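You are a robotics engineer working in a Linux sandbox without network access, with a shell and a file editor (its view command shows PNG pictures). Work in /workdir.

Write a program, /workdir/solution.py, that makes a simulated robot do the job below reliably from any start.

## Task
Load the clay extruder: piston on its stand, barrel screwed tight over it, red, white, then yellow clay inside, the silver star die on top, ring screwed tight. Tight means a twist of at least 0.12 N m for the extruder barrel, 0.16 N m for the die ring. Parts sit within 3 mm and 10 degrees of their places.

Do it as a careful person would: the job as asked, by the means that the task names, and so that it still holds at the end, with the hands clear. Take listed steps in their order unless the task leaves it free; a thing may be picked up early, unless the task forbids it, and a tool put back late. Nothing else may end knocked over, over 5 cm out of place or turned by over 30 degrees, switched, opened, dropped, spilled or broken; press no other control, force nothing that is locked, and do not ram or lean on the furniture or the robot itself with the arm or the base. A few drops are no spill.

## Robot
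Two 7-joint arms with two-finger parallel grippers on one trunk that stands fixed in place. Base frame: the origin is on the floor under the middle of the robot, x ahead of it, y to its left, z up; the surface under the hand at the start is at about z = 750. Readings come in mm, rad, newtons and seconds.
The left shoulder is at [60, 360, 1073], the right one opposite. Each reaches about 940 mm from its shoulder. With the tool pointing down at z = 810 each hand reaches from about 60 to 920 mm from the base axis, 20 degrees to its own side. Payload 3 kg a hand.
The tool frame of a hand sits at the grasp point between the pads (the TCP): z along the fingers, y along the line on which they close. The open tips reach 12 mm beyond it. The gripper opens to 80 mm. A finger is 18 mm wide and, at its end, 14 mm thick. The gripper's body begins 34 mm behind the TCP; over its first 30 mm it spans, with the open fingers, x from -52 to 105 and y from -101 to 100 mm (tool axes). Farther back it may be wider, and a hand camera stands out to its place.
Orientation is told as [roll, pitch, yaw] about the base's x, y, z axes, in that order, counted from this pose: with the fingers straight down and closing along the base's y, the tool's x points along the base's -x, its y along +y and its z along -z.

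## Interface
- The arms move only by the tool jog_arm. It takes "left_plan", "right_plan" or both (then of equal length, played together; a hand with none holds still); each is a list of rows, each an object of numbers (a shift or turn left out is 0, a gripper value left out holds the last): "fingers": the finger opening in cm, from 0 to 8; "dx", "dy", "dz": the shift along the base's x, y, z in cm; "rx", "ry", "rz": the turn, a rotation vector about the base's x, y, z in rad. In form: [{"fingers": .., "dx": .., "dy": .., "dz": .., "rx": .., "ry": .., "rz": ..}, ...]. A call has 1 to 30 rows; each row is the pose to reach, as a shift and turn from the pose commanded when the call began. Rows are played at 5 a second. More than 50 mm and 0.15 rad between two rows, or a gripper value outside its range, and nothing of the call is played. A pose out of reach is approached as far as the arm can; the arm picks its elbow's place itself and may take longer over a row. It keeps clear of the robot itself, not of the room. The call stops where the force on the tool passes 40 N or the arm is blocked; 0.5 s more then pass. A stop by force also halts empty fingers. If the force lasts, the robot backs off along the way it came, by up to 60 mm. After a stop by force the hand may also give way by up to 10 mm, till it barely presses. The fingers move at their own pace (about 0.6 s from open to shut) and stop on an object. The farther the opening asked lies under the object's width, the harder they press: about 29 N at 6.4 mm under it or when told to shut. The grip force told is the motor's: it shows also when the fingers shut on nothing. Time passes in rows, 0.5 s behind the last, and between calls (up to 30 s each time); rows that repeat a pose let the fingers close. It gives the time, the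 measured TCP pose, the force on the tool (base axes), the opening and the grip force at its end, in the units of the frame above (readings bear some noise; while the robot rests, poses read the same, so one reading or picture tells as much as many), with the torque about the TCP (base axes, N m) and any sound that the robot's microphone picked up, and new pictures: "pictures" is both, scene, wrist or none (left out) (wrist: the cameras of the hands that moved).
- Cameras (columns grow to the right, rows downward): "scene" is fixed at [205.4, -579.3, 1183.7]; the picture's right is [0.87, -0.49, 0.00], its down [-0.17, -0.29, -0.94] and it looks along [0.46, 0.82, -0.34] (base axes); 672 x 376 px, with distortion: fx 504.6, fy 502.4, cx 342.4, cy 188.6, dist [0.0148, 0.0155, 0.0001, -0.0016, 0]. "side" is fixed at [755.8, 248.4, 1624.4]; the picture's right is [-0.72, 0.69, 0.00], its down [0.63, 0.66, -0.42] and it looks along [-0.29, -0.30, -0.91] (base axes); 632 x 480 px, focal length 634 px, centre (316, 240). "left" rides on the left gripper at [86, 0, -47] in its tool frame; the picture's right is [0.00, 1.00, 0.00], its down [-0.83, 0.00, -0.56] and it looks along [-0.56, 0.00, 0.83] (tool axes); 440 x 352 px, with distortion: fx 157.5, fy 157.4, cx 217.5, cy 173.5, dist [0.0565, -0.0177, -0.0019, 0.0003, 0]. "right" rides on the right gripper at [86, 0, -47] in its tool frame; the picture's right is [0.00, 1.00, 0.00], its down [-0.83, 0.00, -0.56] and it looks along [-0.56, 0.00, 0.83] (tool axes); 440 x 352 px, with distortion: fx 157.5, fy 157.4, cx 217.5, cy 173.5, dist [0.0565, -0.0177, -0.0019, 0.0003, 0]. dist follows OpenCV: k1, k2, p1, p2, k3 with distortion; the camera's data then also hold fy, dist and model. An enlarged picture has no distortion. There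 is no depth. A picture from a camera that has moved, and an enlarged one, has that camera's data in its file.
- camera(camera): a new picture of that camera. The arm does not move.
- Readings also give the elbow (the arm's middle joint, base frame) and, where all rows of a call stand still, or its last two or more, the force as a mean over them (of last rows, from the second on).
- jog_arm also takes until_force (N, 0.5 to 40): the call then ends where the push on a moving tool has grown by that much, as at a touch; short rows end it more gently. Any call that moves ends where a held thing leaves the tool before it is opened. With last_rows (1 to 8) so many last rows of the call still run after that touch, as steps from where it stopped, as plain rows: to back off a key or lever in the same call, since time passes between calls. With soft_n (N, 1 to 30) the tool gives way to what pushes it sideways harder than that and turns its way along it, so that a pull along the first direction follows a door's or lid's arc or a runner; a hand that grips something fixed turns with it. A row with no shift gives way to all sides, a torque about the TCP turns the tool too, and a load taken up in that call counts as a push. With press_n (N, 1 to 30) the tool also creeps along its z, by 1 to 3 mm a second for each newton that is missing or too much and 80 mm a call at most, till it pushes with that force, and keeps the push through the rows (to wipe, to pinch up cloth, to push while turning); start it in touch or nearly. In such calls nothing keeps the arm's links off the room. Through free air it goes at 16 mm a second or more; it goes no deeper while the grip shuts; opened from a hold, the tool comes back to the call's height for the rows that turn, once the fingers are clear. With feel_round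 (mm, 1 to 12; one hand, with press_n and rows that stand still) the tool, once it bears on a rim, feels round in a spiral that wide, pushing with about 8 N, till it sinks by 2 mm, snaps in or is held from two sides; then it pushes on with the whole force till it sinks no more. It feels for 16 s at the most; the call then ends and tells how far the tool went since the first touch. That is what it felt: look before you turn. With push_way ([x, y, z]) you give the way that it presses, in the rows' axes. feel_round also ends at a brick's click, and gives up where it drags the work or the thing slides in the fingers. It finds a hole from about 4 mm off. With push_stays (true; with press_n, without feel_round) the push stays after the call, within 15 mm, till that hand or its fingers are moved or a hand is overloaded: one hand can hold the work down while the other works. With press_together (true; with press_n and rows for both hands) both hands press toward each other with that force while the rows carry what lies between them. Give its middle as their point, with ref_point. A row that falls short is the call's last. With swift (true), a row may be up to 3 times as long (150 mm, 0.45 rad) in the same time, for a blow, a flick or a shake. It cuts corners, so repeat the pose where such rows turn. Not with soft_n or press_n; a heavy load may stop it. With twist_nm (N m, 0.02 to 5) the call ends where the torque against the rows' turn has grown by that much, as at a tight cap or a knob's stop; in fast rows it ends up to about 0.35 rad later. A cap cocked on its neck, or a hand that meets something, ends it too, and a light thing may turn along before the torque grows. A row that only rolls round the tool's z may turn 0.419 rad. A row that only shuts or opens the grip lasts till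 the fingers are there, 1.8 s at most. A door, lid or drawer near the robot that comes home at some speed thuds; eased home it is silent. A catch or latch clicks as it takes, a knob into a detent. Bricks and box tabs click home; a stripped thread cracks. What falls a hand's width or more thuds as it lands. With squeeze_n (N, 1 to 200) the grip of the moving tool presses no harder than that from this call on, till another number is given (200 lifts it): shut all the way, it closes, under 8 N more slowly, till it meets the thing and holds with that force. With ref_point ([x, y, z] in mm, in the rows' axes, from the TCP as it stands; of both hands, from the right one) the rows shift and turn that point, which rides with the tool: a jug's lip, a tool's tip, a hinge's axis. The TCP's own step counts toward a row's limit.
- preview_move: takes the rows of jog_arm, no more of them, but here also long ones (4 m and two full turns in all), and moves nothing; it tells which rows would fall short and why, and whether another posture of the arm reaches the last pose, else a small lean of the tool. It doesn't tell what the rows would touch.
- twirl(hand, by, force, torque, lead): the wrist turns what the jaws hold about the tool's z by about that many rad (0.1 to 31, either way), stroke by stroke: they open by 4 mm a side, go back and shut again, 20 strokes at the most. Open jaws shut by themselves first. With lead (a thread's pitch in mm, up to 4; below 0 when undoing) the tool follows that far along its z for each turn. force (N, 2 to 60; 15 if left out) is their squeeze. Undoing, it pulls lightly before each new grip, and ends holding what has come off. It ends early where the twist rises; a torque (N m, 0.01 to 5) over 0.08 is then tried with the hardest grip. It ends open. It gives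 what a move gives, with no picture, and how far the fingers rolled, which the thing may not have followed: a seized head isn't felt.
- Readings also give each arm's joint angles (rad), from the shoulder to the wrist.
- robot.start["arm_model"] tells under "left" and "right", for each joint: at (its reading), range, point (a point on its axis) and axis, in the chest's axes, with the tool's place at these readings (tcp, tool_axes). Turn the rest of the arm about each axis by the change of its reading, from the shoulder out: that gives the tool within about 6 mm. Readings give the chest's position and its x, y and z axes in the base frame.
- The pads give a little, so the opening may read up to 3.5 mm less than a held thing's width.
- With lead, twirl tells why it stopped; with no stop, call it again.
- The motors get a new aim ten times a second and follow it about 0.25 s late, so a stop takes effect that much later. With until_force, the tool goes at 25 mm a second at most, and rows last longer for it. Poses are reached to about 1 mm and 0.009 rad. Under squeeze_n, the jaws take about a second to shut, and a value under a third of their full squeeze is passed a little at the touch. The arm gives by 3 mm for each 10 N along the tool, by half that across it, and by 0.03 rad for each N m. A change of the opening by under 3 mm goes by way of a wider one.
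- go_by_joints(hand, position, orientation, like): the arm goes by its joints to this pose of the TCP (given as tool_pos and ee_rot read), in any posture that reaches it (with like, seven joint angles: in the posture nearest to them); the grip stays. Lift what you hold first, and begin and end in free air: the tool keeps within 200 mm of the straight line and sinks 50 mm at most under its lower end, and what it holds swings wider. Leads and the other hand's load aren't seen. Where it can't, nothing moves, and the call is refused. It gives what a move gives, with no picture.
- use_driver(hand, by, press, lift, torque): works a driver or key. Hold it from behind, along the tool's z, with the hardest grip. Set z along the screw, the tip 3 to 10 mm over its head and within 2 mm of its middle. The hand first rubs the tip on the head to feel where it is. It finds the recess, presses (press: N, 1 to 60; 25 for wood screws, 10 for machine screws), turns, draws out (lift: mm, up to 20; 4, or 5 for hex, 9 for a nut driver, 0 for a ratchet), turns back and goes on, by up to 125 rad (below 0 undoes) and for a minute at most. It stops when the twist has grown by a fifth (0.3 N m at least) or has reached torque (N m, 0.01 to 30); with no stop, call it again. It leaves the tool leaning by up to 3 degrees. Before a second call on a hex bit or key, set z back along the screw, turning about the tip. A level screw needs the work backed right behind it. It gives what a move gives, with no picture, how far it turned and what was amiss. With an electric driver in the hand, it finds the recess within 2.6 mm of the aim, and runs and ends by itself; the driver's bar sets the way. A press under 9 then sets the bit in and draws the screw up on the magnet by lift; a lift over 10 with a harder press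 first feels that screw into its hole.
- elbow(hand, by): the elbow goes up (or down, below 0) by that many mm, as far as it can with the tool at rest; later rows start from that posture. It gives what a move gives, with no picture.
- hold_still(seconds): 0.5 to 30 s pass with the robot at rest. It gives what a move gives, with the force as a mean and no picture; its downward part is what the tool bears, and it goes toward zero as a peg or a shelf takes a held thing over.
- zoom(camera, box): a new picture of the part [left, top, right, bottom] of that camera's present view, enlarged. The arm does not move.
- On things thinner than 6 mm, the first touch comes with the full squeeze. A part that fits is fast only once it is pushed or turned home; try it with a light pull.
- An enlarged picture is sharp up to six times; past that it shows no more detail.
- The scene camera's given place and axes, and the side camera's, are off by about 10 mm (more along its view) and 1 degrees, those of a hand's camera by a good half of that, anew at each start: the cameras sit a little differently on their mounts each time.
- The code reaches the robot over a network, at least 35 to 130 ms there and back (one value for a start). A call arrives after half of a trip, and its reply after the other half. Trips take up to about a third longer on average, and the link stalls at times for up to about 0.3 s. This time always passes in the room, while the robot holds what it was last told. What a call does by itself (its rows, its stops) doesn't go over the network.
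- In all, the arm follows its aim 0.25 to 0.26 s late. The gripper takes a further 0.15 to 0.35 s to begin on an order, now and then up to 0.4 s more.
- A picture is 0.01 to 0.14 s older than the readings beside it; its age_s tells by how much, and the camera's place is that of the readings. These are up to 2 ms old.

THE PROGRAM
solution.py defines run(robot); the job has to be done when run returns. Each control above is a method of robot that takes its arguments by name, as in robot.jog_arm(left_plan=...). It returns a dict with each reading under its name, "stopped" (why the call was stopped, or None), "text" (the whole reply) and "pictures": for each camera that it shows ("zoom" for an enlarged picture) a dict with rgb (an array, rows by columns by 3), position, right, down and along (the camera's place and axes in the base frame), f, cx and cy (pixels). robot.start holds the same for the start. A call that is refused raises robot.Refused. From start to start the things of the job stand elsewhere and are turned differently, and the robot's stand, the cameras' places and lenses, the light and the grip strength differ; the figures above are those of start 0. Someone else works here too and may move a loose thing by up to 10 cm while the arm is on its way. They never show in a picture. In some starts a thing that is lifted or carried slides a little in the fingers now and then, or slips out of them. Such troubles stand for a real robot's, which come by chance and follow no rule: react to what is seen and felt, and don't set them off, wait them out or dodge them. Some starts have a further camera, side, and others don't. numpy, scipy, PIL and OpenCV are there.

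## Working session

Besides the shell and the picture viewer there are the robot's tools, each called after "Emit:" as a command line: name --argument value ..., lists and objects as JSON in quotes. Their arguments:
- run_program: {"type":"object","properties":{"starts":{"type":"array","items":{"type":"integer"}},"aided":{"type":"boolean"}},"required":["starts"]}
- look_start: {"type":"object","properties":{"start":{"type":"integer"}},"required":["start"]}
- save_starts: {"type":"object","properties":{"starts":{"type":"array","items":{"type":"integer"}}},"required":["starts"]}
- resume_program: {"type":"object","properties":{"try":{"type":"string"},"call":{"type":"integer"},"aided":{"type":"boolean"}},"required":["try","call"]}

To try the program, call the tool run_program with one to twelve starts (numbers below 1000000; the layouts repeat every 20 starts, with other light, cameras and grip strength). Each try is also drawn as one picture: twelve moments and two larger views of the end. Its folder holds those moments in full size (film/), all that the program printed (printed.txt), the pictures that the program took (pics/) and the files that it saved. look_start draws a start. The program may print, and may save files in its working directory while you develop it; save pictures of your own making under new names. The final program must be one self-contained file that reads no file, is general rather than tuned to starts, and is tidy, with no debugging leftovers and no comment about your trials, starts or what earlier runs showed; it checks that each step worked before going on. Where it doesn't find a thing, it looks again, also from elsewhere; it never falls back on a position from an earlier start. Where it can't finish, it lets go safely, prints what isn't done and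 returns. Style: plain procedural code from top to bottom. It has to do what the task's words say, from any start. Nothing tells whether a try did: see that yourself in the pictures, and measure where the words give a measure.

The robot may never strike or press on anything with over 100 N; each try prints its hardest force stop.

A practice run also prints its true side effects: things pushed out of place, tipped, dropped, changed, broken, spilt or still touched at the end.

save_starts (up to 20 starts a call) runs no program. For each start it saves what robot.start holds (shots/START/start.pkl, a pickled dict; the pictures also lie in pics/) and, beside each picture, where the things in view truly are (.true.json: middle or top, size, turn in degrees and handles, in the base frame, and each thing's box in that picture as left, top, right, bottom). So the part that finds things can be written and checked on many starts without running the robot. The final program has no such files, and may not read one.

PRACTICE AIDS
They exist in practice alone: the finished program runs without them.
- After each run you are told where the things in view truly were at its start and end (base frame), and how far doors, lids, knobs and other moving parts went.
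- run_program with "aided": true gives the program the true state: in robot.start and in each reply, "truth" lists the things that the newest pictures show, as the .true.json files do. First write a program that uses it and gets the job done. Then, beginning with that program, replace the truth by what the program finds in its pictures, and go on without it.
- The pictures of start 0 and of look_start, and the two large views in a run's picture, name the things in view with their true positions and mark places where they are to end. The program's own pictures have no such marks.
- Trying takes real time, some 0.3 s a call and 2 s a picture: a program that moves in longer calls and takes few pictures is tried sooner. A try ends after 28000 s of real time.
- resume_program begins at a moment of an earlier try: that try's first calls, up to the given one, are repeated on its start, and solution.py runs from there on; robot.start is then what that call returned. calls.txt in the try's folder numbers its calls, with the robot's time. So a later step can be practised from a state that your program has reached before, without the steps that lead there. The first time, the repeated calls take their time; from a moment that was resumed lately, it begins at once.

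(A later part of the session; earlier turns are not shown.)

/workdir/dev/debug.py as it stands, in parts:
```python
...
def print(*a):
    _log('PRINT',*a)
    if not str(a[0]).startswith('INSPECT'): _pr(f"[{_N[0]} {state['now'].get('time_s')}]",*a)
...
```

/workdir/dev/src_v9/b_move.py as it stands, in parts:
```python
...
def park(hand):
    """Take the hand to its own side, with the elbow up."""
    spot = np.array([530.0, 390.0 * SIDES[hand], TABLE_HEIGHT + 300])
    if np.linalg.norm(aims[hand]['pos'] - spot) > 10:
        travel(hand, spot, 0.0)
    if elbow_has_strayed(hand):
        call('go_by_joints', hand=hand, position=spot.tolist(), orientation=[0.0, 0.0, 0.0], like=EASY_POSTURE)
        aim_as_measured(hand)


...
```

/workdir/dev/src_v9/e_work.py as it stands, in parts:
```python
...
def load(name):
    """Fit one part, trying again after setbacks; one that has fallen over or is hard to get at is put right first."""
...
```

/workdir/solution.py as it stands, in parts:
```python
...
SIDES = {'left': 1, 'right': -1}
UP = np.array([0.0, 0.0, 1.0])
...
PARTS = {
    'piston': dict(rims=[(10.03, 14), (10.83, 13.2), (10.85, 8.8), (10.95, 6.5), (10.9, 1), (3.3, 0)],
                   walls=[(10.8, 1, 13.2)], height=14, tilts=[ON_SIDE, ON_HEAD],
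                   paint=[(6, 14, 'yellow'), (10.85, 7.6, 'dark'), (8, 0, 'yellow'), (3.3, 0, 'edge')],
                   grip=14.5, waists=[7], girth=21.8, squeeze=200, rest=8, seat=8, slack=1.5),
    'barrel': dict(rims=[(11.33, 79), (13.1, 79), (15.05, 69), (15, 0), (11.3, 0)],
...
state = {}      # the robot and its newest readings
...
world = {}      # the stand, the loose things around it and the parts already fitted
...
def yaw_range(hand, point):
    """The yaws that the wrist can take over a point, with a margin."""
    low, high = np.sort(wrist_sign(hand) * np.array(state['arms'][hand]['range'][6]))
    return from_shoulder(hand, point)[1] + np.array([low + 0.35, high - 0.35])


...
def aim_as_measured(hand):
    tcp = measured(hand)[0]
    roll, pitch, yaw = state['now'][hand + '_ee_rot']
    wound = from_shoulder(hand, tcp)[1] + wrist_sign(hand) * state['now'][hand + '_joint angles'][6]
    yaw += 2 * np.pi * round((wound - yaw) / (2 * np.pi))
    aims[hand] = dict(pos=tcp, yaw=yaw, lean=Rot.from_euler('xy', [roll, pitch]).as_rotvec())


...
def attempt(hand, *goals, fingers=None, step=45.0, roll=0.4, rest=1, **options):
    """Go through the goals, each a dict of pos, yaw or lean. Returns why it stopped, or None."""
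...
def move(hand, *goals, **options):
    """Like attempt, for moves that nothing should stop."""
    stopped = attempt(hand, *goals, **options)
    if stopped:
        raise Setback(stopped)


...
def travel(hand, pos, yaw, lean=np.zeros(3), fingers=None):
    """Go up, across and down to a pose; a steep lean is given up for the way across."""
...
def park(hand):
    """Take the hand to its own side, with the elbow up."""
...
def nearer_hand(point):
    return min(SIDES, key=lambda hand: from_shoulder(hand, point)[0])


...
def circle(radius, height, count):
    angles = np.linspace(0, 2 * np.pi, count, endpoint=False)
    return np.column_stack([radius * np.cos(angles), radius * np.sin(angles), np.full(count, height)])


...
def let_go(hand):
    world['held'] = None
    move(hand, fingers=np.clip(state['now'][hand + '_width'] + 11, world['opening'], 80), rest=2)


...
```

View /workdir/runs/039_start309/film.png

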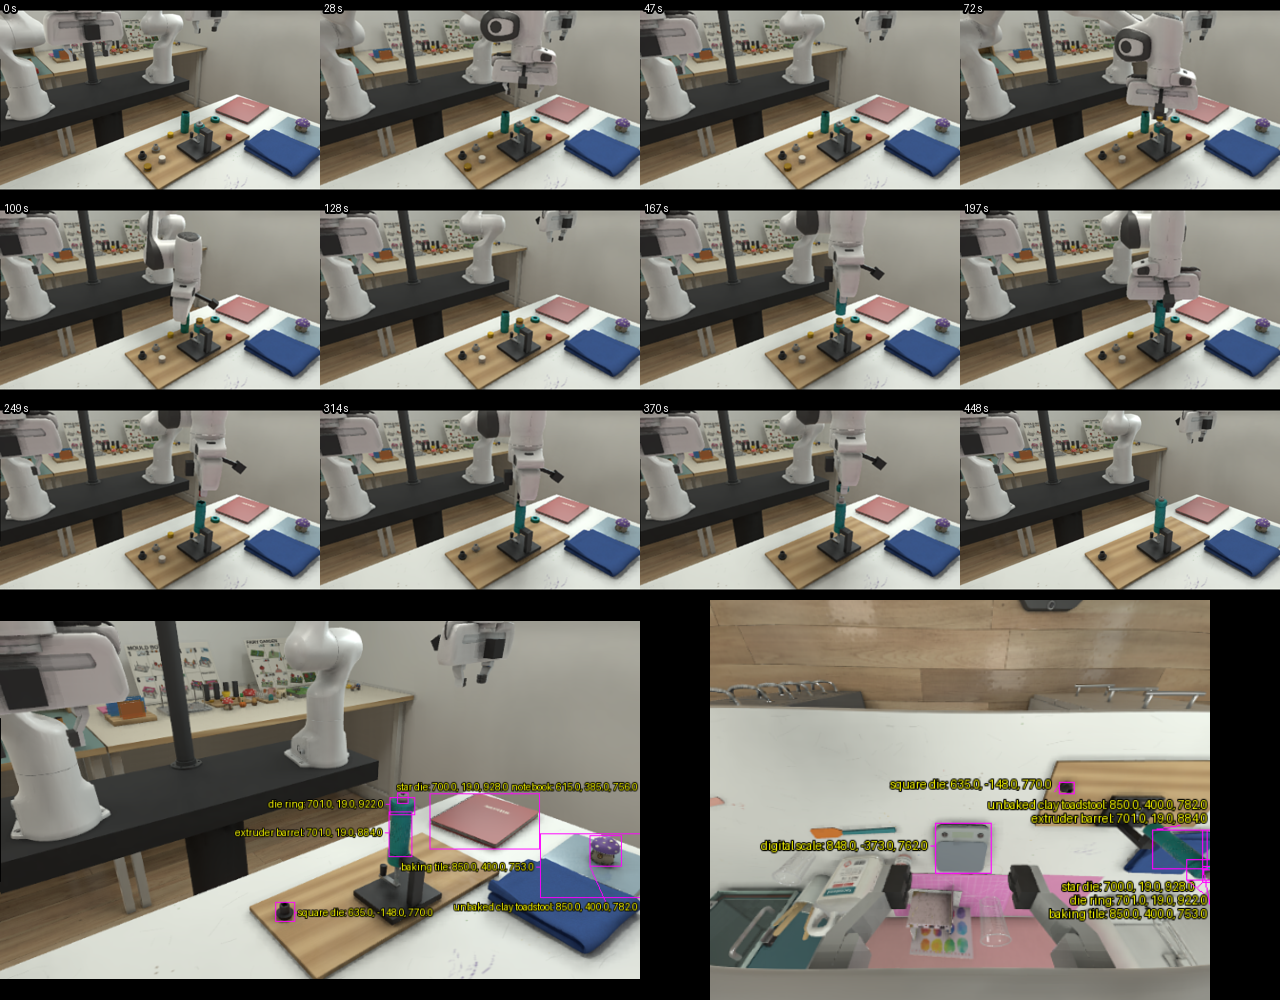

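Emit:
run_program --starts '[310,311,312,313,314,315,316,317,318,319]'

```text
start 310: the program ran to its end; ended at 376 s after 210 calls; force stops 0; side effects: none; picture: runs/040_start310/film.png
truly, at the start (base frame, mm): piston middle [612.0, 28.0, 766.0], turned 115.0 degrees; clay slug middle [600.0, 88.0, 767.0], turned -79.0 degrees; clay slug middle [664.0, -93.0, 767.0], turned -172.0 degrees; clay slug middle [604.0, -16.0, 767.0], turned 17.0 degrees; star die middle [700.0, -148.0, 770.0], turned -90.0 degrees; extruder barrel middle [665.0, 132.0, 798.0], turned 93.0 degrees; die ring middle [609.0, 195.0, 766.0], turned 97.0 degrees; square die middle [635.0, -148.0, 770.0], turned -90.0 degrees; extruder stand middle [705.0, 20.0, 809.0], turned -90.0 degrees; scale power key middle [781.0, -324.0, 772.0], slid to -0.0 (shut 0.0, open 2.0); notebook middle [615.0, 385.0, 756.0], turned 7.0 degrees; clay work board middle [670.0, 20.0, 754.0], turned -90.0 degrees; scale tare key middle [778.0, -418.0, 772.0], slid to -0.0 (shut 0.0, open 2.0); microfibre cloth middle [865.0, 218.0, 761.0], its own corners [[789.0, 301.0, 753.0], [785.0, 291.0, 759.0], [773.0, 286.0, 762.0], [795.0, 302.0, 770.0]], 27% lying open; digital scale middle [848.0, -373.0, 762.0], turned -92.0 degrees; unbaked clay toadstool middle [850.0, 400.0, 782.0], turned -70.0 degrees
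truly, at the end (base frame, mm): piston middle [699.0, 19.0, 859.0], turned 137.0 degrees; clay slug middle [699.0, 19.0, 874.0], turned -118.0 degrees; clay slug middle [699.0, 19.0, 890.0], turned -177.0 degrees; clay slug middle [699.0, 19.0, 906.0], turned -16.0 degrees; star die middle [699.0, 19.0, 928.0], turned -93.0 degrees; extruder barrel middle [699.0, 19.0, 884.0], turned 94.0 degrees; die ring middle [699.0, 19.0, 922.0], turned 80.0 degrees; notebook middle [615.0, 385.0, 756.0], turned 7.0 degrees; scale power key middle [781.0, -324.0, 772.0], slid to -0.0 (shut 0.0, open 2.0); square die middle [635.0, -149.0, 770.0], turned -90.0 degrees; unbaked clay toadstool middle [850.0, 400.0, 782.0], turned -70.0 degrees; digital scale middle [848.0, -373.0, 762.0], turned -92.0 degrees; baking tile middle [850.0, 400.0, 753.0], turned -87.0 degrees; catalyst bottle cap middle [900.0, -545.0, 854.0], turned -105.0 degrees
truly, parts that move: scale power key slides from 0 (shut) to 2 (open) mm: -0 at the start, -0 to -0 on the way, -0 at the end; scale tare key slides from 0 (shut) to 2 (open) mm: -0 at the start, -0 to -0 on the way, -0 at the end; top pedestal drawer slides from 0 (shut) to 455 (open) mm: 0 at the start, 0 to 0 on the way, 0 at the end
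The extruder is loaded.

start 311: the program ran to its end; ended at 379 s after 223 calls; force stops 0; side effects: none; picture: runs/040_start311/film.png
truly, at the start (base frame, mm): piston middle [620.0, 75.0, 766.0], turned -90.0 degrees; clay slug middle [598.0, -119.0, 767.0], turned -127.0 degrees; clay slug middle [610.0, -67.0, 767.0], turned -132.0 degrees; clay slug middle [709.0, -211.0, 767.0], turned -45.0 degrees; star die middle [618.0, 6.0, 770.0], turned -166.0 degrees; extruder barrel middle [733.0, 76.0, 798.0], turned 46.0 degrees; die ring middle [625.0, 119.0, 766.0], turned -2.0 degrees; square die middle [635.0, -198.0, 770.0], turned -90.0 degrees; notebook middle [615.0, 335.0, 756.0], turned 7.0 degrees; scale power key middle [781.0, -374.0, 772.0], slid to -0.0 (shut 0.0, open 2.0); extruder stand middle [705.0, -30.0, 809.0], turned -90.0 degrees; scale tare key middle [778.0, -467.0, 772.0], slid to -0.0 (shut 0.0, open 2.0); clay work board middle [670.0, -30.0, 754.0], turned -90.0 degrees; digital scale middle [849.0, -423.0, 762.0], turned -92.0 degrees
truly, at the end (base frame, mm): piston middle [700.0, -32.0, 859.0], turned -106.0 degrees; clay slug middle [699.0, -31.0, 874.0], turned -108.0 degrees; clay slug middle [700.0, -33.0, 890.0], turned -163.0 degrees; clay slug middle [701.0, -32.0, 906.0], turned -43.0 degrees; star die middle [699.0, -32.0, 928.0], turned -158.0 degrees; extruder barrel middle [700.0, -32.0, 884.0], turned 44.0 degrees; die ring middle [700.0, -32.0, 922.0], turned -18.0 degrees; notebook middle [615.0, 335.0, 756.0], turned 7.0 degrees; square die middle [635.0, -199.0, 770.0], turned -90.0 degrees; scale power key middle [781.0, -374.0, 772.0], slid to -0.0 (shut 0.0, open 2.0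); scale tare key middle [778.0, -467.0, 772.0], slid to -0.0 (shut 0.0, open 2.0); unbaked clay toadstool middle [850.0, 350.0, 782.0], turned -70.0 degrees; digital scale middle [849.0, -423.0, 762.0], turned -92.0 degrees; baking tile middle [850.0, 350.0, 753.0], turned -87.0 degrees
truly, parts that move: scale power key slides from 0 (shut) to 2 (open) mm: -0 at the start, -0 to -0 on the way, -0 at the end; scale tare key slides from 0 (shut) to 2 (open) mm: -0 at the start, -0 to -0 on the way, -0 at the end; top pedestal drawer slides from 0 (shut) to 455 (open) mm: 0 at the start, 0 to 0 on the way, 0 at the end
The extruder is loaded.

start 312: the program ran to its end; ended at 371 s after 214 calls; force stops 0; side effects: none; picture: runs/040_start312/film.png
truly, at the start (base frame, mm): piston middle [629.0, 89.0, 766.0], turned 6.0 degrees; clay slug middle [608.0, -34.0, 767.0], turned -65.0 degrees; clay slug middle [599.0, -103.0, 767.0], turned 167.0 degrees; clay slug middle [622.0, 53.0, 767.0], turned 175.0 degrees; star die middle [738.0, -150.0, 770.0], turned -70.0 degrees; extruder barrel middle [741.0, 83.0, 798.0], turned -170.0 degrees; die ring middle [658.0, -132.0, 766.0], turned 94.0 degrees; extruder stand middle [705.0, -30.0, 809.0], turned -90.0 degrees; clay work board middle [670.0, -30.0, 754.0], turned -90.0 degrees; square die middle [635.0, -198.0, 770.0], turned -90.0 degrees; notebook middle [615.0, 335.0, 756.0], turned 7.0 degrees; microfibre cloth middle [865.0, 168.0, 761.0], its own corners [[789.0, 251.0, 753.0], [785.0, 241.0, 759.0], [773.0, 236.0, 762.0], [795.0, 252.0, 770.0]], 27% lying open; scale power key middle [781.0, -374.0, 772.0], slid to -0.0 (shut 0.0, open 2.0); unbaked clay toadstool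 middle [850.0, 350.0, 782.0], turned -70.0 degrees; scale tare key middle [778.0, -467.0, 772.0], slid to -0.0 (shut 0.0, open 2.0); baking tile middle [850.0, 350.0, 753.0], turned -87.0 degrees
truly, at the end (base frame, mm): piston middle [699.0, -29.0, 859.0], turned 7.0 degrees; clay slug middle [700.0, -29.0, 874.0], turned -157.0 degrees; clay slug middle [699.0, -29.0, 890.0], turned -160.0 degrees; clay slug middle [700.0, -29.0, 906.0], turned 146.0 degrees; star die middle [699.0, -29.0, 928.0], turned -75.0 degrees; extruder barrel middle [699.0, -29.0, 884.0], turned -172.0 degrees; die ring middle [699.0, -29.0, 922.0], turned 91.0 degrees; notebook middle [615.0, 335.0, 756.0], turned 7.0 degrees; square die middle [635.0, -198.0, 770.0], turned -90.0 degrees; scale power key middle [781.0, -374.0, 772.0], slid to -0.0 (shut 0.0, open 2.0); scale tare key middle [778.0, -467.0, 772.0], slid to -0.0 (shut 0.0, open 2.0); unbaked clay toadstool middle [850.0, 350.0, 782.0], turned -70.0 degrees; digital scale middle [849.0, -423.0, 762.0], turned -92.0 degrees; baking tile middle [850.0, 350.0, 753.0], turned -87.0 degrees
truly, parts that move: scale power key slides from 0 (shut) to 2 (open) mm: -0 at the start, -0 to -0 on the way, -0 at the end; scale tare key slides from 0 (shut) to 2 (open) mm: -0 at the start, -0 to -0 on the way, -0 at the end; top pedestal drawer slides from 0 (shut) to 455 (open) mm: 0 at the start, 0 to 0 on the way, 0 at the end
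The extruder is loaded.

start 313: the program ran to its end; ended at 351 s after 209 calls; force stops 0; side effects: none; picture: runs/040_start313/film.png
truly, at the start (base frame, mm): piston middle [716.0, 44.0, 766.0], turned -139.0 degrees; clay slug middle [746.0, -196.0, 767.0], turned 115.0 degrees; clay slug middle [670.0, -198.0, 767.0], turned 134.0 degrees; clay slug middle [614.0, 67.0, 767.0], turned 20.0 degrees; star die middle [620.0, -184.0, 770.0], turned 60.0 degrees; extruder barrel middle [597.0, -117.0, 798.0], turned -57.0 degrees; die ring middle [611.0, -17.0, 766.0], turned 104.0 degrees; notebook middle [615.0, 285.0, 756.0], turned 7.0 degrees; square die middle [635.0, -248.0, 770.0], turned -90.0 degrees; unbaked clay toadstool middle [850.0, 300.0, 782.0], turned -70.0 degrees; extruder stand middle [705.0, -80.0, 809.0], turned -90.0 degrees; clay work board middle [670.0, -80.0, 754.0], turned -90.0 degrees; microfibre cloth middle [865.0, 118.0, 761.0], its own corners [[789.0, 201.0, 753.0], [785.0, 191.0, 759.0], [773.0, 186.0, 762.0], [795.0, 202.0, 770.0]], 27% lying open; baking tile middle [850.0, 300.0, 753.0], turned -87.0 degrees
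truly, at the end (base frame, mm): piston middle [701.0, -78.0, 859.0], turned -143.0 degrees; clay slug middle [701.0, -78.0, 874.0], turned 105.0 degrees; clay slug middle [701.0, -77.0, 890.0], turned 135.0 degrees; clay slug middle [700.0, -78.0, 906.0], turned 16.0 degrees; star die middle [701.0, -78.0, 928.0], turned 64.0 degrees; extruder barrel middle [701.0, -78.0, 884.0], turned -73.0 degrees; die ring middle [701.0, -78.0, 922.0], turned 108.0 degrees; notebook middle [615.0, 285.0, 756.0], turned 7.0 degrees; square die middle [636.0, -247.0, 770.0], turned -90.0 degrees; scale power key middle [781.0, -424.0, 772.0], slid to -0.0 (shut 0.0, open 2.0); scale tare key middle [778.0, -518.0, 772.0], slid to -0.0 (shut 0.0, open 2.0); unbaked clay toadstool middle [850.0, 300.0, 782.0], turned -70.0 degrees; digital scale middle [848.0, -473.0, 762.0], turned -92.0 degrees; baking tile middle [850.0, 300.0, 753.0], turned -87.0 degrees
truly, parts that move: scale power key slides from 0 (shut) to 2 (open) mm: -0 at the start, -0 to -0 on the way, -0 at the end; top pedestal drawer slides from 0 (shut) to 455 (open) mm: 0 at the start, 0 to 0 on the way, 0 at the end; dial turns from 0 (shut) to 355 (open) degrees: 0 at the start, 0 to 0 on the way, 0 at the end; middle pedestal drawer slides from 0 (shut) to 455 (open) mm: 0 at the start, 0 to 0 on the way, 0 at the end; scale tare key slides from 0 (shut) to 2 (open) mm: -0 at the start, -0 to -0 on the way, -0 at the end
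The extruder is loaded.

start 314: the program ran to its end; ended at 431 s after 237 calls; force stops 0; side effects: none; picture: runs/040_start314/film.png
truly, at the start (base frame, mm): piston middle [740.0, 208.0, 766.0], turned -93.0 degrees; clay slug middle [675.0, 136.0, 767.0], turned 4.0 degrees; clay slug middle [741.0, -153.0, 767.0], turned -158.0 degrees; clay slug middle [636.0, -92.0, 767.0], turned -153.0 degrees; star die middle [679.0, -161.0, 770.0], turned 158.0 degrees; extruder barrel middle [600.0, 181.0, 798.0], turned 121.0 degrees; die ring middle [598.0, -27.0, 766.0], turned 99.0 degrees; square die middle [635.0, -148.0, 770.0], turned -90.0 degrees; extruder stand middle [705.0, 20.0, 809.0], turned -90.0 degrees; scale power key middle [781.0, -324.0, 772.0], slid to -0.0 (shut 0.0, open 2.0); clay work board middle [670.0, 20.0, 754.0], turned -90.0 degrees; scale tare key middle [778.0, -417.0, 772.0], slid to -0.0 (shut 0.0, open 2.0); notebook middle [615.0, 385.0, 756.0], turned 7.0 degrees; digital scale middle [849.0, -373.0, 762.0], turned -92.0 degrees; microfibre cloth middle [865.0, 218.0, 761.0], its own corners [[789.0, 301.0, 753.0], [785.0, 291.0, 759.0], [773.0, 286.0, 762.0], [795.0, 302.0, 770.0]], 27% lying open; unbaked clay toadstool middle [850.0, 400.0, 782.0], turned -70.0 degrees
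truly, at the end (base frame, mm): piston middle [701.0, 20.0, 859.0], turned -95.0 degrees; clay slug middle [700.0, 19.0, 874.0], turned 6.0 degrees; clay slug middle [701.0, 20.0, 890.0], turned -152.0 degrees; clay slug middle [700.0, 20.0, 906.0], turned -146.0 degrees; star die middle [700.0, 20.0, 928.0], turned 97.0 degrees; extruder barrel middle [701.0, 20.0, 884.0], turned 120.0 degrees; die ring middle [701.0, 20.0, 922.0], turned 50.0 degrees; notebook middle [615.0, 385.0, 756.0], turned 7.0 degrees; scale tare key middle [778.0, -417.0, 772.0], slid to -0.0 (shut 0.0, open 2.0); scale power key middle [781.0, -324.0, 772.0], slid to -0.0 (shut 0.0, open 2.0); square die middle [635.0, -148.0, 770.0], turned -90.0 degrees; unbaked clay toadstool middle [850.0, 400.0, 782.0], turned -70.0 degrees; digital scale middle [849.0, -373.0, 762.0], turned -92.0 degrees; baking tile middle [850.0, 400.0, 753.0], turned -87.0 degrees; catalyst bottle cap middle [900.0, -545.0, 854.0], turned -105.0 degrees
truly, parts that move: scale power key slides from 0 (shut) to 2 (open) mm: -0 at the start, -0 to -0 on the way, -0 at the end; scale tare key slides from 0 (shut) to 2 (open) mm: -0 at the start, -0 to -0 on the way, -0 at the end; top pedestal drawer slides from 0 (shut) to 455 (open) mm: 0 at the start, 0 to 0 on the way, 0 at the end
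Setback with the star die: stopped in row 7 (right hand): the held thing left the tool; the commanded pose is now the measured one
The extruder is loaded.

start 315: the program ran to its end; ended at 378 s after 214 calls; force stops 0; side effects: none; picture: runs/040_start315/film.png
truly, at the start (base frame, mm): piston middle [630.0, 52.0, 766.0], turned -103.0 degrees; clay slug middle [660.0, 171.0, 767.0], turned -8.0 degrees; clay slug middle [594.0, -12.0, 767.0], turned -28.0 degrees; clay slug middle [749.0, 108.0, 767.0], turned 94.0 degrees; star die middle [720.0, -130.0, 770.0], turned -161.0 degrees; extruder barrel middle [609.0, 155.0, 798.0], turned 122.0 degrees; die ring middle [726.0, 183.0, 766.0], turned 28.0 degrees; notebook middle [615.0, 385.0, 756.0], turned 7.0 degrees; square die middle [635.0, -148.0, 770.0], turned -90.0 degrees; scale power key middle [781.0, -324.0, 772.0], slid to -0.0 (shut 0.0, open 2.0); scale tare key middle [778.0, -417.0, 772.0], slid to -0.0 (shut 0.0, open 2.0); extruder stand middle [705.0, 20.0, 809.0], turned -90.0 degrees; digital scale middle [849.0, -373.0, 762.0], turned -92.0 degrees; clay work board middle [670.0, 20.0, 754.0], turned -90.0 degrees; unbaked clay toadstool middle [850.0, 400.0, 782.0], turned -70.0 degrees; microfibre cloth middle [865.0, 218.0, 761.0], its own corners [[789.0, 301.0, 753.0], [785.0, 291.0, 759.0], [773.0, 286.0, 762.0], [795.0, 302.0, 770.0]], 27% lying open
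truly, at the end (base frame, mm): piston middle [700.0, 19.0, 859.0], turned 152.0 degrees; clay slug middle [699.0, 19.0, 874.0], turned -10.0 degrees; clay slug middle [700.0, 18.0, 890.0], turned -54.0 degrees; clay slug middle [700.0, 18.0, 906.0], turned 94.0 degrees; star die middle [699.0, 19.0, 928.0], turned -161.0 degrees; extruder barrel middle [700.0, 19.0, 884.0], turned 124.0 degrees; die ring middle [700.0, 19.0, 922.0], turned 19.0 degrees; notebook middle [615.0, 385.0, 756.0], turned 7.0 degrees; scale tare key middle [778.0, -417.0, 772.0], slid to -0.0 (shut 0.0, open 2.0); scale power key middle [781.0, -324.0, 772.0], slid to -0.0 (shut 0.0, open 2.0); square die middle [635.0, -148.0, 770.0], turned -90.0 degrees; unbaked clay toadstool middle [850.0, 400.0, 782.0], turned -70.0 degrees; digital scale middle [849.0, -373.0, 762.0], turned -92.0 degrees; baking tile middle [850.0, 400.0, 753.0], turned -87.0 degrees
truly, parts that move: scale power key slides from 0 (shut) to 2 (open) mm: -0 at the start, -0 to -0 on the way, -0 at the end; scale tare key slides from 0 (shut) to 2 (open) mm: -0 at the start, -0 to -0 on the way, -0 at the end; top pedestal drawer slides from 0 (shut) to 455 (open) mm: 0 at the start, 0 to 0 on the way, 0 at the end
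The extruder is loaded.

start 316: the program ran to its end; ended at 377 s after 216 calls; force stops 0; side effects: none; picture: runs/040_start316/film.png
truly, at the start (base frame, mm): piston middle [716.0, 109.0, 766.0], turned 155.0 degrees; clay slug middle [657.0, -108.0, 767.0], turned -166.0 degrees; clay slug middle [734.0, -82.0, 767.0], turned 145.0 degrees; clay slug middle [630.0, 77.0, 767.0], turned 77.0 degrees; star die middle [700.0, -148.0, 770.0], turned -90.0 degrees; extruder barrel middle [732.0, 168.0, 798.0], turned -31.0 degrees; die ring middle [612.0, 202.0, 766.0], turned -126.0 degrees; notebook middle [615.0, 385.0, 756.0], turned 7.0 degrees; square die middle [635.0, -148.0, 770.0], turned -90.0 degrees; unbaked clay toadstool middle [850.0, 400.0, 782.0], turned -70.0 degrees; microfibre cloth middle [865.0, 218.0, 761.0], its own corners [[789.0, 301.0, 753.0], [785.0, 291.0, 759.0], [773.0, 286.0, 762.0], [795.0, 302.0, 770.0]], 27% lying open; extruder stand middle [705.0, 20.0, 809.0], turned -90.0 degrees; baking tile middle [850.0, 400.0, 753.0], turned -87.0 degrees; clay work board middle [670.0, 20.0, 754.0], turned -90.0 degrees; scale power key middle [781.0, -324.0, 772.0], slid to -0.0 (shut 0.0, open 2.0)
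truly, at the end (base frame, mm): piston middle [701.0, 18.0, 859.0], turned 93.0 degrees; clay slug middle [701.0, 19.0, 874.0], turned -147.0 degrees; clay slug middle [701.0, 18.0, 890.0], turned 153.0 degrees; clay slug middle [701.0, 17.0, 906.0], turned -27.0 degrees; star die middle [700.0, 18.0, 928.0], turned -90.0 degrees; extruder barrel middle [701.0, 18.0, 884.0], turned -28.0 degrees; die ring middle [701.0, 18.0, 922.0], turned -138.0 degrees; notebook middle [615.0, 385.0, 756.0], turned 7.0 degrees; scale tare key middle [778.0, -418.0, 772.0], slid to -0.0 (shut 0.0, open 2.0); scale power key middle [781.0, -324.0, 772.0], slid to -0.0 (shut 0.0, open 2.0); square die middle [635.0, -149.0, 770.0], turned -90.0 degrees; unbaked clay toadstool middle [850.0, 400.0, 782.0], turned -70.0 degrees; digital scale middle [848.0, -373.0, 762.0], turned -92.0 degrees; baking tile middle [850.0, 400.0, 753.0], turned -87.0 degrees; catalyst bottle cap middle [900.0, -545.0, 854.0], turned -105.0 degrees
truly, parts that move: scale power key slides from 0 (shut) to 2 (open) mm: -0 at the start, -0 to -0 on the way, -0 at the end; top pedestal drawer slides from 0 (shut) to 455 (open) mm: 0 at the start, 0 to 0 on the way, 0 at the end; scale tare key slides from 0 (shut) to 2 (open) mm: -0 at the start, -0 to -0 on the way, -0 at the end
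The extruder is loaded.

start 317: the program ran to its end; ended at 382 s after 210 calls; force stops 0; side effects: none; picture: runs/040_start317/film.png
truly, at the start (base frame, mm): piston middle [749.0, -154.0, 766.0], turned 164.0 degrees; clay slug middle [741.0, -71.0, 767.0], turned -166.0 degrees; clay slug middle [629.0, 141.0, 767.0], turned 61.0 degrees; clay slug middle [619.0, 26.0, 767.0], turned 157.0 degrees; star die middle [697.0, -168.0, 770.0], turned -96.0 degrees; extruder barrel middle [710.0, 125.0, 798.0], turned -90.0 degrees; die ring middle [670.0, 188.0, 766.0], turned -90.0 degrees; square die middle [635.0, -148.0, 770.0], turned -90.0 degrees; scale power key middle [781.0, -324.0, 772.0], slid to -0.0 (shut 0.0, open 2.0); scale tare key middle [778.0, -418.0, 772.0], slid to -0.0 (shut 0.0, open 2.0); notebook middle [615.0, 385.0, 756.0], turned 7.0 degrees; extruder stand middle [705.0, 20.0, 809.0], turned -90.0 degrees; clay work board middle [670.0, 20.0, 754.0], turned -90.0 degrees; digital scale middle [848.0, -373.0, 762.0], turned -92.0 degrees; microfibre cloth middle [865.0, 218.0, 761.0], its own corners [[789.0, 301.0, 753.0], [785.0, 291.0, 759.0], [773.0, 286.0, 762.0], [795.0, 302.0, 770.0]], 27% lying open; unbaked clay toadstool middle [850.0, 400.0, 782.0], turned -70.0 degrees
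truly, at the end (base frame, mm): piston middle [700.0, 20.0, 859.0], turned 159.0 degrees; clay slug middle [701.0, 20.0, 874.0], turned -166.0 degrees; clay slug middle [699.0, 19.0, 890.0], turned 62.0 degrees; clay slug middle [701.0, 20.0, 906.0], turned 63.0 degrees; star die middle [701.0, 19.0, 928.0], turned -95.0 degrees; extruder barrel middle [700.0, 20.0, 884.0], turned -89.0 degrees; die ring middle [700.0, 20.0, 922.0], turned -101.0 degrees; notebook middle [615.0, 385.0, 756.0], turned 7.0 degrees; scale tare key middle [778.0, -418.0, 772.0], slid to -0.0 (shut 0.0, open 2.0); scale power key middle [781.0, -324.0, 772.0], slid to -0.0 (shut 0.0, open 2.0); square die middle [636.0, -148.0, 770.0], turned -90.0 degrees; unbaked clay toadstool middle [850.0, 400.0, 782.0], turned -70.0 degrees; digital scale middle [848.0, -373.0, 762.0], turned -92.0 degrees; baking tile middle [850.0, 400.0, 753.0], turned -87.0 degrees; catalyst bottle cap middle [900.0, -545.0, 854.0], turned -105.0 degrees
truly, parts that move: scale power key slides from 0 (shut) to 2 (open) mm: -0 at the start, -0 to -0 on the way, -0 at the end; scale tare key slides from 0 (shut) to 2 (open) mm: -0 at the start, -0 to -0 on the way, -0 at the end
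The extruder is loaded.

start 318: the program ran to its end; ended at 389 s after 215 calls; force stops 0; side effects: none; picture: runs/040_start318/film.png
truly, at the start (base frame, mm): piston middle [656.0, -74.0, 766.0], turned 42.0 degrees; clay slug middle [743.0, -119.0, 767.0], turned -166.0 degrees; clay slug middle [602.0, -59.0, 767.0], turned 144.0 degrees; clay slug middle [632.0, 62.0, 767.0], turned -161.0 degrees; star die middle [703.0, -161.0, 770.0], turned 14.0 degrees; extruder barrel middle [701.0, 116.0, 798.0], turned 73.0 degrees; die ring middle [667.0, 203.0, 766.0], turned 171.0 degrees; notebook middle [615.0, 385.0, 756.0], turned 7.0 degrees; extruder stand middle [705.0, 20.0, 809.0], turned -90.0 degrees; square die middle [635.0, -148.0, 770.0], turned -90.0 degrees; clay work board middle [670.0, 20.0, 754.0], turned -90.0 degrees; microfibre cloth middle [865.0, 218.0, 761.0], its own corners [[789.0, 301.0, 753.0], [785.0, 291.0, 759.0], [773.0, 286.0, 762.0], [795.0, 302.0, 770.0]], 27% lying open; unbaked clay toadstool middle [850.0, 400.0, 782.0], turned -70.0 degrees; baking tile middle [850.0, 400.0, 753.0], turned -87.0 degrees; scale power key middle [781.0, -324.0, 772.0], slid to -0.0 (shut 0.0, open 2.0)
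truly, at the end (base frame, mm): piston middle [701.0, 19.0, 859.0], turned 60.0 degrees; clay slug middle [701.0, 19.0, 874.0], turned -154.0 degrees; clay slug middle [701.0, 19.0, 890.0], turned -172.0 degrees; clay slug middle [701.0, 19.0, 906.0], turned 98.0 degrees; star die middle [700.0, 20.0, 928.0], turned 23.0 degrees; extruder barrel middle [701.0, 19.0, 884.0], turned 66.0 degrees; die ring middle [701.0, 19.0, 922.0], turned 157.0 degrees; notebook middle [615.0, 385.0, 756.0], turned 7.0 degrees; scale tare key middle [778.0, -418.0, 772.0], slid to -0.0 (shut 0.0, open 2.0); scale power key middle [781.0, -324.0, 772.0], slid to -0.0 (shut 0.0, open 2.0); square die middle [635.0, -149.0, 770.0], turned -90.0 degrees; unbaked clay toadstool middle [850.0, 400.0, 782.0], turned -70.0 degrees; digital scale middle [848.0, -373.0, 762.0], turned -92.0 degrees; baking tile middle [850.0, 400.0, 753.0], turned -87.0 degrees; catalyst bottle cap middle [900.0, -545.0, 854.0], turned -105.0 degrees
truly, parts that move: scale power key slides from 0 (shut) to 2 (open) mm: -0 at the start, -0 to -0 on the way, -0 at the end; top pedestal drawer slides from 0 (shut) to 455 (open) mm: 0 at the start, 0 to 0 on the way, 0 at the end; scale tare key slides from 0 (shut) to 2 (open) mm: -0 at the start, -0 to -0 on the way, -0 at the end
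The extruder is loaded.

start 319: the program ran to its end; ended at 408 s after 234 calls; force stops 0; side effects: none; picture: runs/040_start319/film.png
truly, at the start (base frame, mm): piston middle [721.0, 249.0, 766.0], turned -121.0 degrees; clay slug middle [736.0, -114.0, 767.0], turned -25.0 degrees; clay slug middle [609.0, 1.0, 767.0], turned 21.0 degrees; clay slug middle [683.0, 157.0, 767.0], turned -67.0 degrees; star die middle [622.0, 103.0, 770.0], turned 170.0 degrees; extruder barrel middle [738.0, 178.0, 798.0], turned -113.0 degrees; die ring middle [618.0, 203.0, 766.0], turned -146.0 degrees; square die middle [635.0, -98.0, 770.0], turned -90.0 degrees; scale power key middle [781.0, -274.0, 772.0], slid to -0.0 (shut 0.0, open 2.0); notebook middle [615.0, 435.0, 756.0], turned 7.0 degrees; scale tare key middle [778.0, -368.0, 772.0], slid to -0.0 (shut 0.0, open 2.0); extruder stand middle [705.0, 70.0, 809.0], turned -90.0 degrees; clay work board middle [670.0, 70.0, 754.0], turned -90.0 degrees; digital scale middle [848.0, -323.0, 762.0], turned -92.0 degrees
truly, at the end (base frame, mm): piston middle [701.0, 69.0, 859.0], turned -127.0 degrees; clay slug middle [701.0, 68.0, 874.0], turned -25.0 degrees; clay slug middle [701.0, 69.0, 890.0], turned 5.0 degrees; clay slug middle [701.0, 70.0, 906.0], turned -53.0 degrees; star die middle [700.0, 70.0, 928.0], turned 103.0 degrees; extruder barrel middle [701.0, 69.0, 884.0], turned -115.0 degrees; die ring middle [701.0, 69.0, 922.0], turned -157.0 degrees; notebook middle [615.0, 435.0, 756.0], turned 7.0 degrees; scale tare key middle [778.0, -368.0, 772.0], slid to -0.0 (shut 0.0, open 2.0); scale power key middle [781.0, -274.0, 772.0], slid to -0.0 (shut 0.0,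 open 2.0); unbaked clay toadstool middle [850.0, 450.0, 782.0], turned -70.0 degrees; square die middle [635.0, -98.0, 770.0], turned -90.0 degrees; catalyst bottle cap middle [900.0, -495.0, 854.0], turned -105.0 degrees; digital scale middle [848.0, -323.0, 762.0], turned -92.0 degrees; baking tile middle [850.0, 450.0, 753.0], turned -87.0 degrees; silicone can cap middle [910.0, -587.0, 920.0], turned -82.0 degrees
truly, parts that move: scale power key slides from 0 (shut) to 2 (open) mm: -0 at the start, -0 to -0 on the way, -0 at the end; scale tare key slides from 0 (shut) to 2 (open) mm: -0 at the start, -0 to -0 on the way, -0 at the end; top pedestal drawer slides from 0 (shut) to 455 (open) mm: 0 at the start, 0 to 0 on the way, 0 at the end
Setback with the yellow clay: the yellow clay is not as it was seen
The extruder is loaded.
```

```bash
cd /workdir; head -5 runs/040_start314/calls.txt | cut -c1-200; ls runs/040_start314/pics | tail -6; python3 - <<'E'
import glob,json,cv2,numpy as np,os
rows=[]
for r in sorted(glob.glob('runs/039_*')+glob.glob('runs/040_*')):
    fs=sorted(glob.glob(r+'/pics/*_zoom.json'))
    last=json.load(open(fs[-1])); p=np.array(last['position'])
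    # straight-down looks at the stand's top: same level place as the last picture
    tops=[]
    for f in fs:
        j=json.load(open(f)); q=np.array(j['position'])
        if np.linalg.norm((q-p)[:2])<6 and 1000<q[2]<1030: tops.append(f)
    ims=[cv2.imread(f[:-4]+'png') for f in tops[-5:]+[fs[-2]]]
    ims=[cv2.resize(i[46:306,90:350],(110,110),interpolation=cv2.INTER_AREA) for i in ims]
    row=np.hstack(ims); cv2.putText(row,r[-3:],(2,12),0,0.45,(255,255,255),1); rows.append(row); print(r,len(tops),end='; ')
W=max(r.shape[1] for r in rows); rows=[np.pad(r,((0,0),(0,W-r.shape[1]),(0,0))) for r in rows]
cv2.imwrite('view/final.png',np.hstack([np.vstack(rows[:10]),np.vstack(rows[10:])]))
E
```

```text
1 0.1 s zoom
2 1.7 s jog_arm
3 6.1 s jog_arm
4 6.1 s zoom
5 7.6 s jog_arm
245_zoom.json
245_zoom.png
271_zoom.json
271_zoom.png
273_zoom.json
273_zoom.png
runs/039_start300 6; runs/039_start301 7; runs/039_start302 6; runs/039_start303 6; runs/039_start304 6; runs/039_start305 4; runs/039_start306 5; runs/039_start307 5; runs/039_start308 6; runs/039_start309 6; runs/040_start310 5; runs/040_start311 6; runs/040_start312 6; runs/040_start313 6; runs/040_start314 6; runs/040_start315 6; runs/040_start316 6; runs/040_start317 6; runs/040_start318 6; runs/040_start319 7; 
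```

View /workdir/view/final.png

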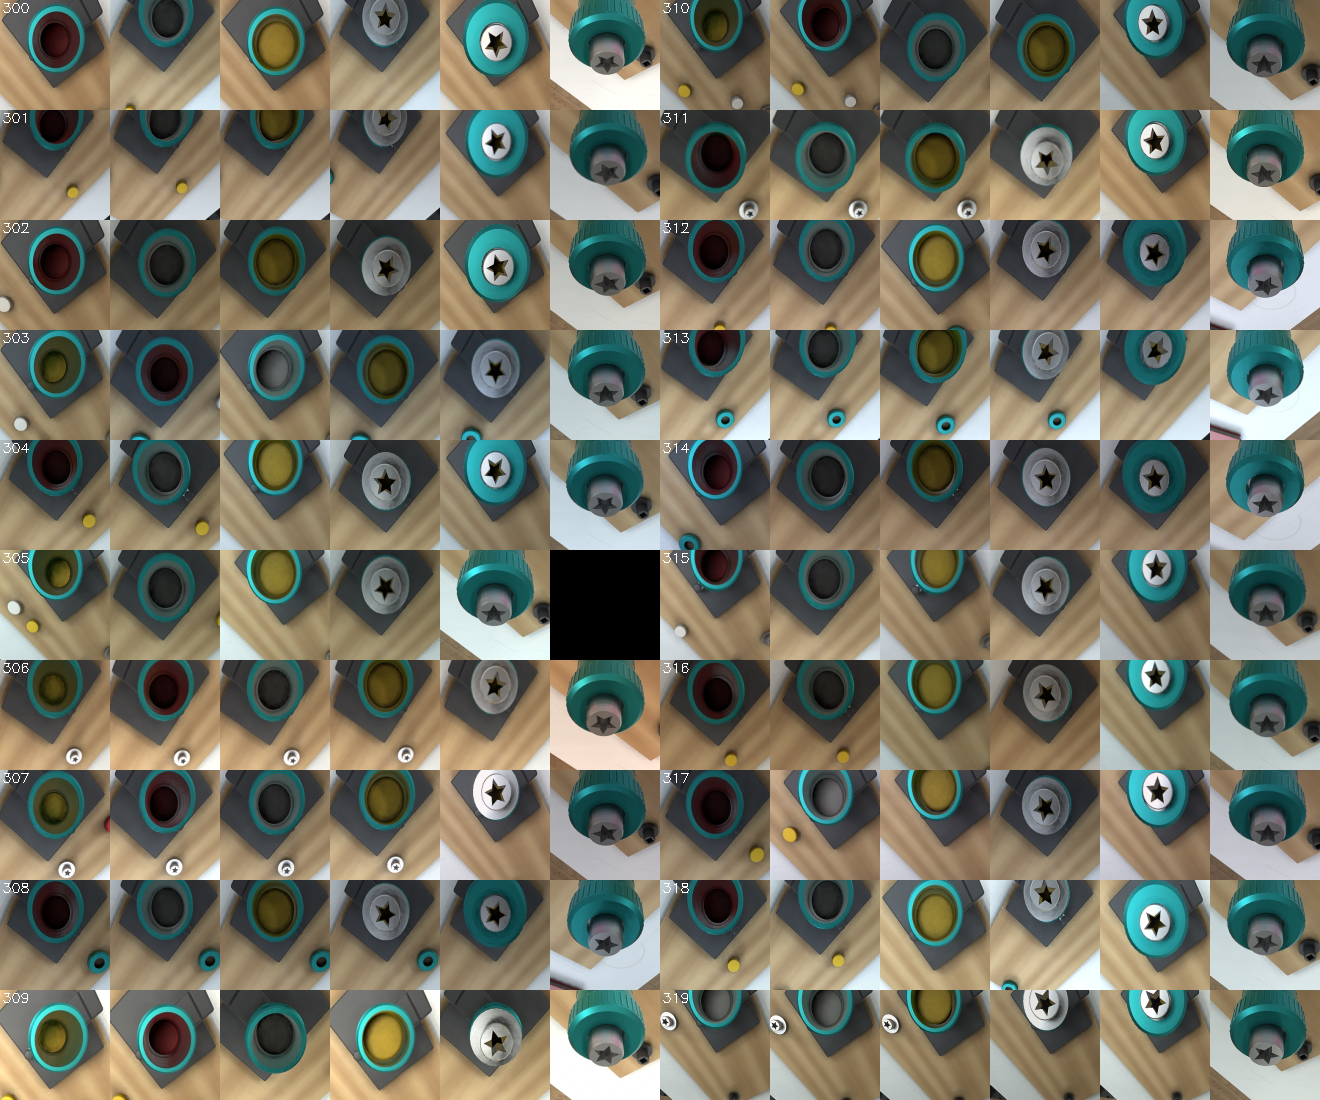

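View /workdir/runs/040_start314/film.png

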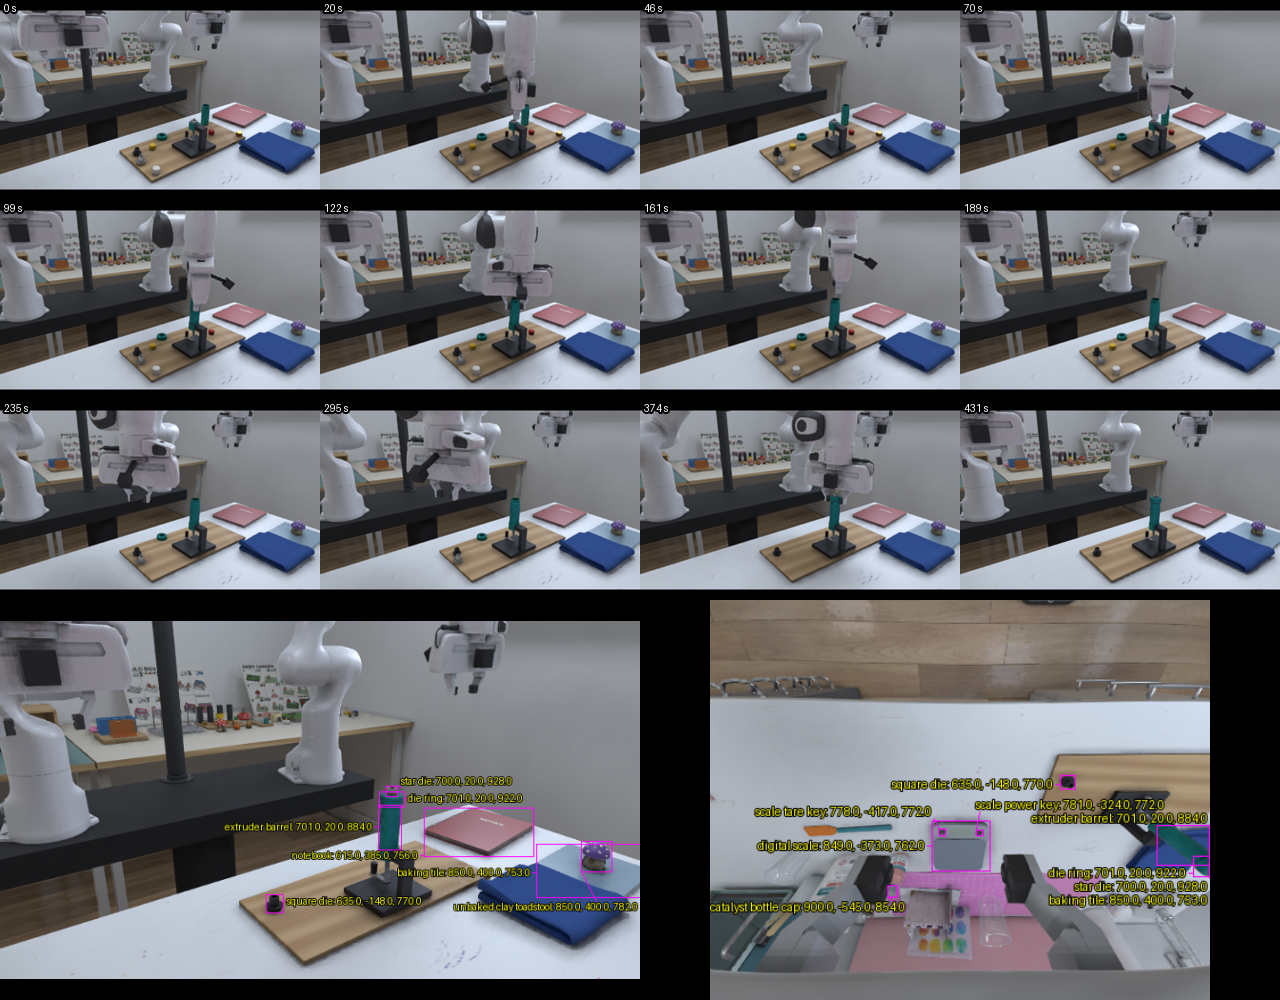

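```bash
cd /workdir; cp solution.py dev/final_v9.py; python3 - <<'E'
import glob,json,cv2,numpy as np
cases={'039_start301':(658,-124,767),'039_start303':(694,-71,767),'039_start304':(595,-129,766),'040_start319':(683,157,767)}
out=[]
for r,P in cases.items():
    fs=sorted(glob.glob(f'runs/{r}/pics/*_zoom.json')); sv=[]
    for f in fs:
        j=json.load(open(f)); q=np.array(j['position'])
        if abs(q[2]-1041)<5 and abs(j['along'][1])<0.4 and j['f']<400:
            d=np.array(P)-q; z=d@j['along']; u=(j['cx']+j['f']*(d@j['right'])/z,j['cy']+j['f']*(d@j['down'])/z)
            if 20<u[0]<420 and 20<u[1]<330: sv.append((f,u,np.hypot(*d[:2])))
    print(r,[(f[-13:-10],round(s)) for f,u,s in sv])
    best=min(s for _,_,s in sv); sel=[x for x in sv if x[2]<best+8]
    col=[]
    for f,u,_ in (sel[0],[x for x in sel if int(x[0][-13:-10])>int(sel[0][0][-13:-10])+6][0]):
        im=cv2.imread(f[:-4]+'png'); cv2.circle(im,(int(u[0]),int(u[1])),20,(255,0,255),1); cv2.putText(im,r[-3:]+' pic '+f[-13:-10],(3,16),0,0.6,(0,0,255),2); col.append(cv2.resize(im,(330,264)))
    out.append(np.vstack(col))
cv2.imwrite('view/moved.png',np.hstack(out))
E
diff <(sed -n '/^def turn_until/,/^def look_at_top/p' dev/src_v5/e_work.py) <(sed -n '/^def turn_until/,/^def look_at_top/p' dev/src/e_work.py) && echo same; grep -l twist_nm dev/*.py; tail -3 runs/040_start319/calls.txt runs/040_start314/calls.txt runs/039_start309/calls.txt
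```

```text
039_start301 [('036', 238), ('040', 99), ('041', 99), ('132', 100), ('133', 100), ('137', 239)]
039_start303 [('033', 135), ('034', 135), ('039', 245), ('134', 251), ('137', 133), ('138', 133)]
039_start304 [('033', 41), ('034', 41), ('039', 280), ('060', 276), ('065', 41), ('066', 41)]
040_start319 [('036', 243), ('040', 124), ('041', 124), ('173', 124), ('174', 124), ('178', 242)]
same
dev/final_v9.pytail: option used in invalid context -- 3
```

View /workdir/view/moved.png

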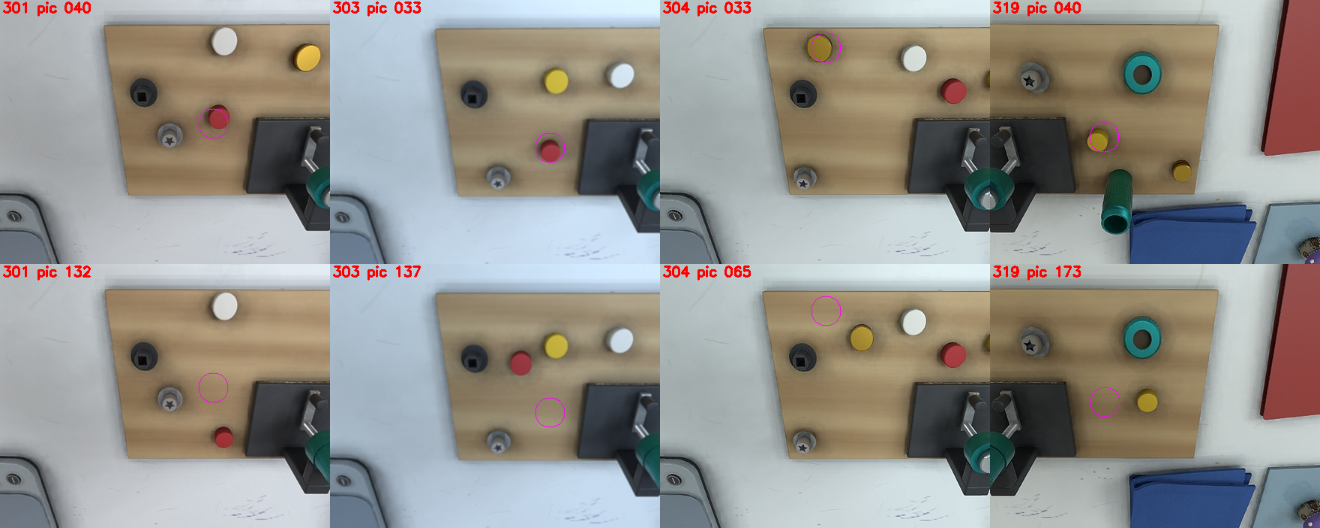

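```bash
cd /workdir; for r in 040_start319 040_start314 039_start309; do tail -n 1 runs/$r/calls.txt; done; python3 - <<'E'
import pickle
D=pickle.load(open('/workdir/runs/038_start234/debug.pkl','rb'))
arms=D['snap']['piston']['state']['arms']
s=open('/workdir/dev/final_v9.py').read()
s+=f'''

def run(robot):
    state.update(robot=robot, now=dict(robot.start), arms={arms!r})
    state['wrist_sign'] = {{hand: state['arms'][hand]['axis'][6][2] for hand in SIDES}}
    truth = robot.camera(camera='scene')['truth']
    ring = [t for t in truth if t['name'] == 'die ring'][0]
    state['now'].update(robot.hold_still(seconds=0.5))
    world.update(stand=np.array([*ring['centre'][:2], 844.0]), loose={{}}, fitted=list(PARTS), held=None, opening=45)
    for hand in SIDES:
        aim_as_measured(hand)
    hand = nearer_hand(world['stand'])
    low, high = yaw_range(hand, world['stand'])
    centre = world['stand'] + UP * 82
    travel(hand, centre + 40 * UP, high, fingers=46)
    move(hand, dict(pos=centre), step=10)
    move(hand, fingers=0, squeeze_n=200, rest=3)
    m0, y0 = state['now'][hand + '_moment'][2], state['now'][hand + '_ee_rot'][2]
    why = attempt(hand, dict(yaw=high - 0.3), roll=0.004, rest=0, press_n=10, twist_nm=0.17)
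    print('moment', m0, state['now'][hand + '_moment'][2], 'hand turned', round(state['now'][hand + '_ee_rot'][2] - y0, 3), why)
    let_go(hand)
    park(hand)
'''
open('/workdir/solution.py','w').write(s)
E
python3 -m py_compile solution.py
```

```text
234 408.1 s jog_arm
237 430.6 s jog_arm
246 448.1 s jog_arm
```

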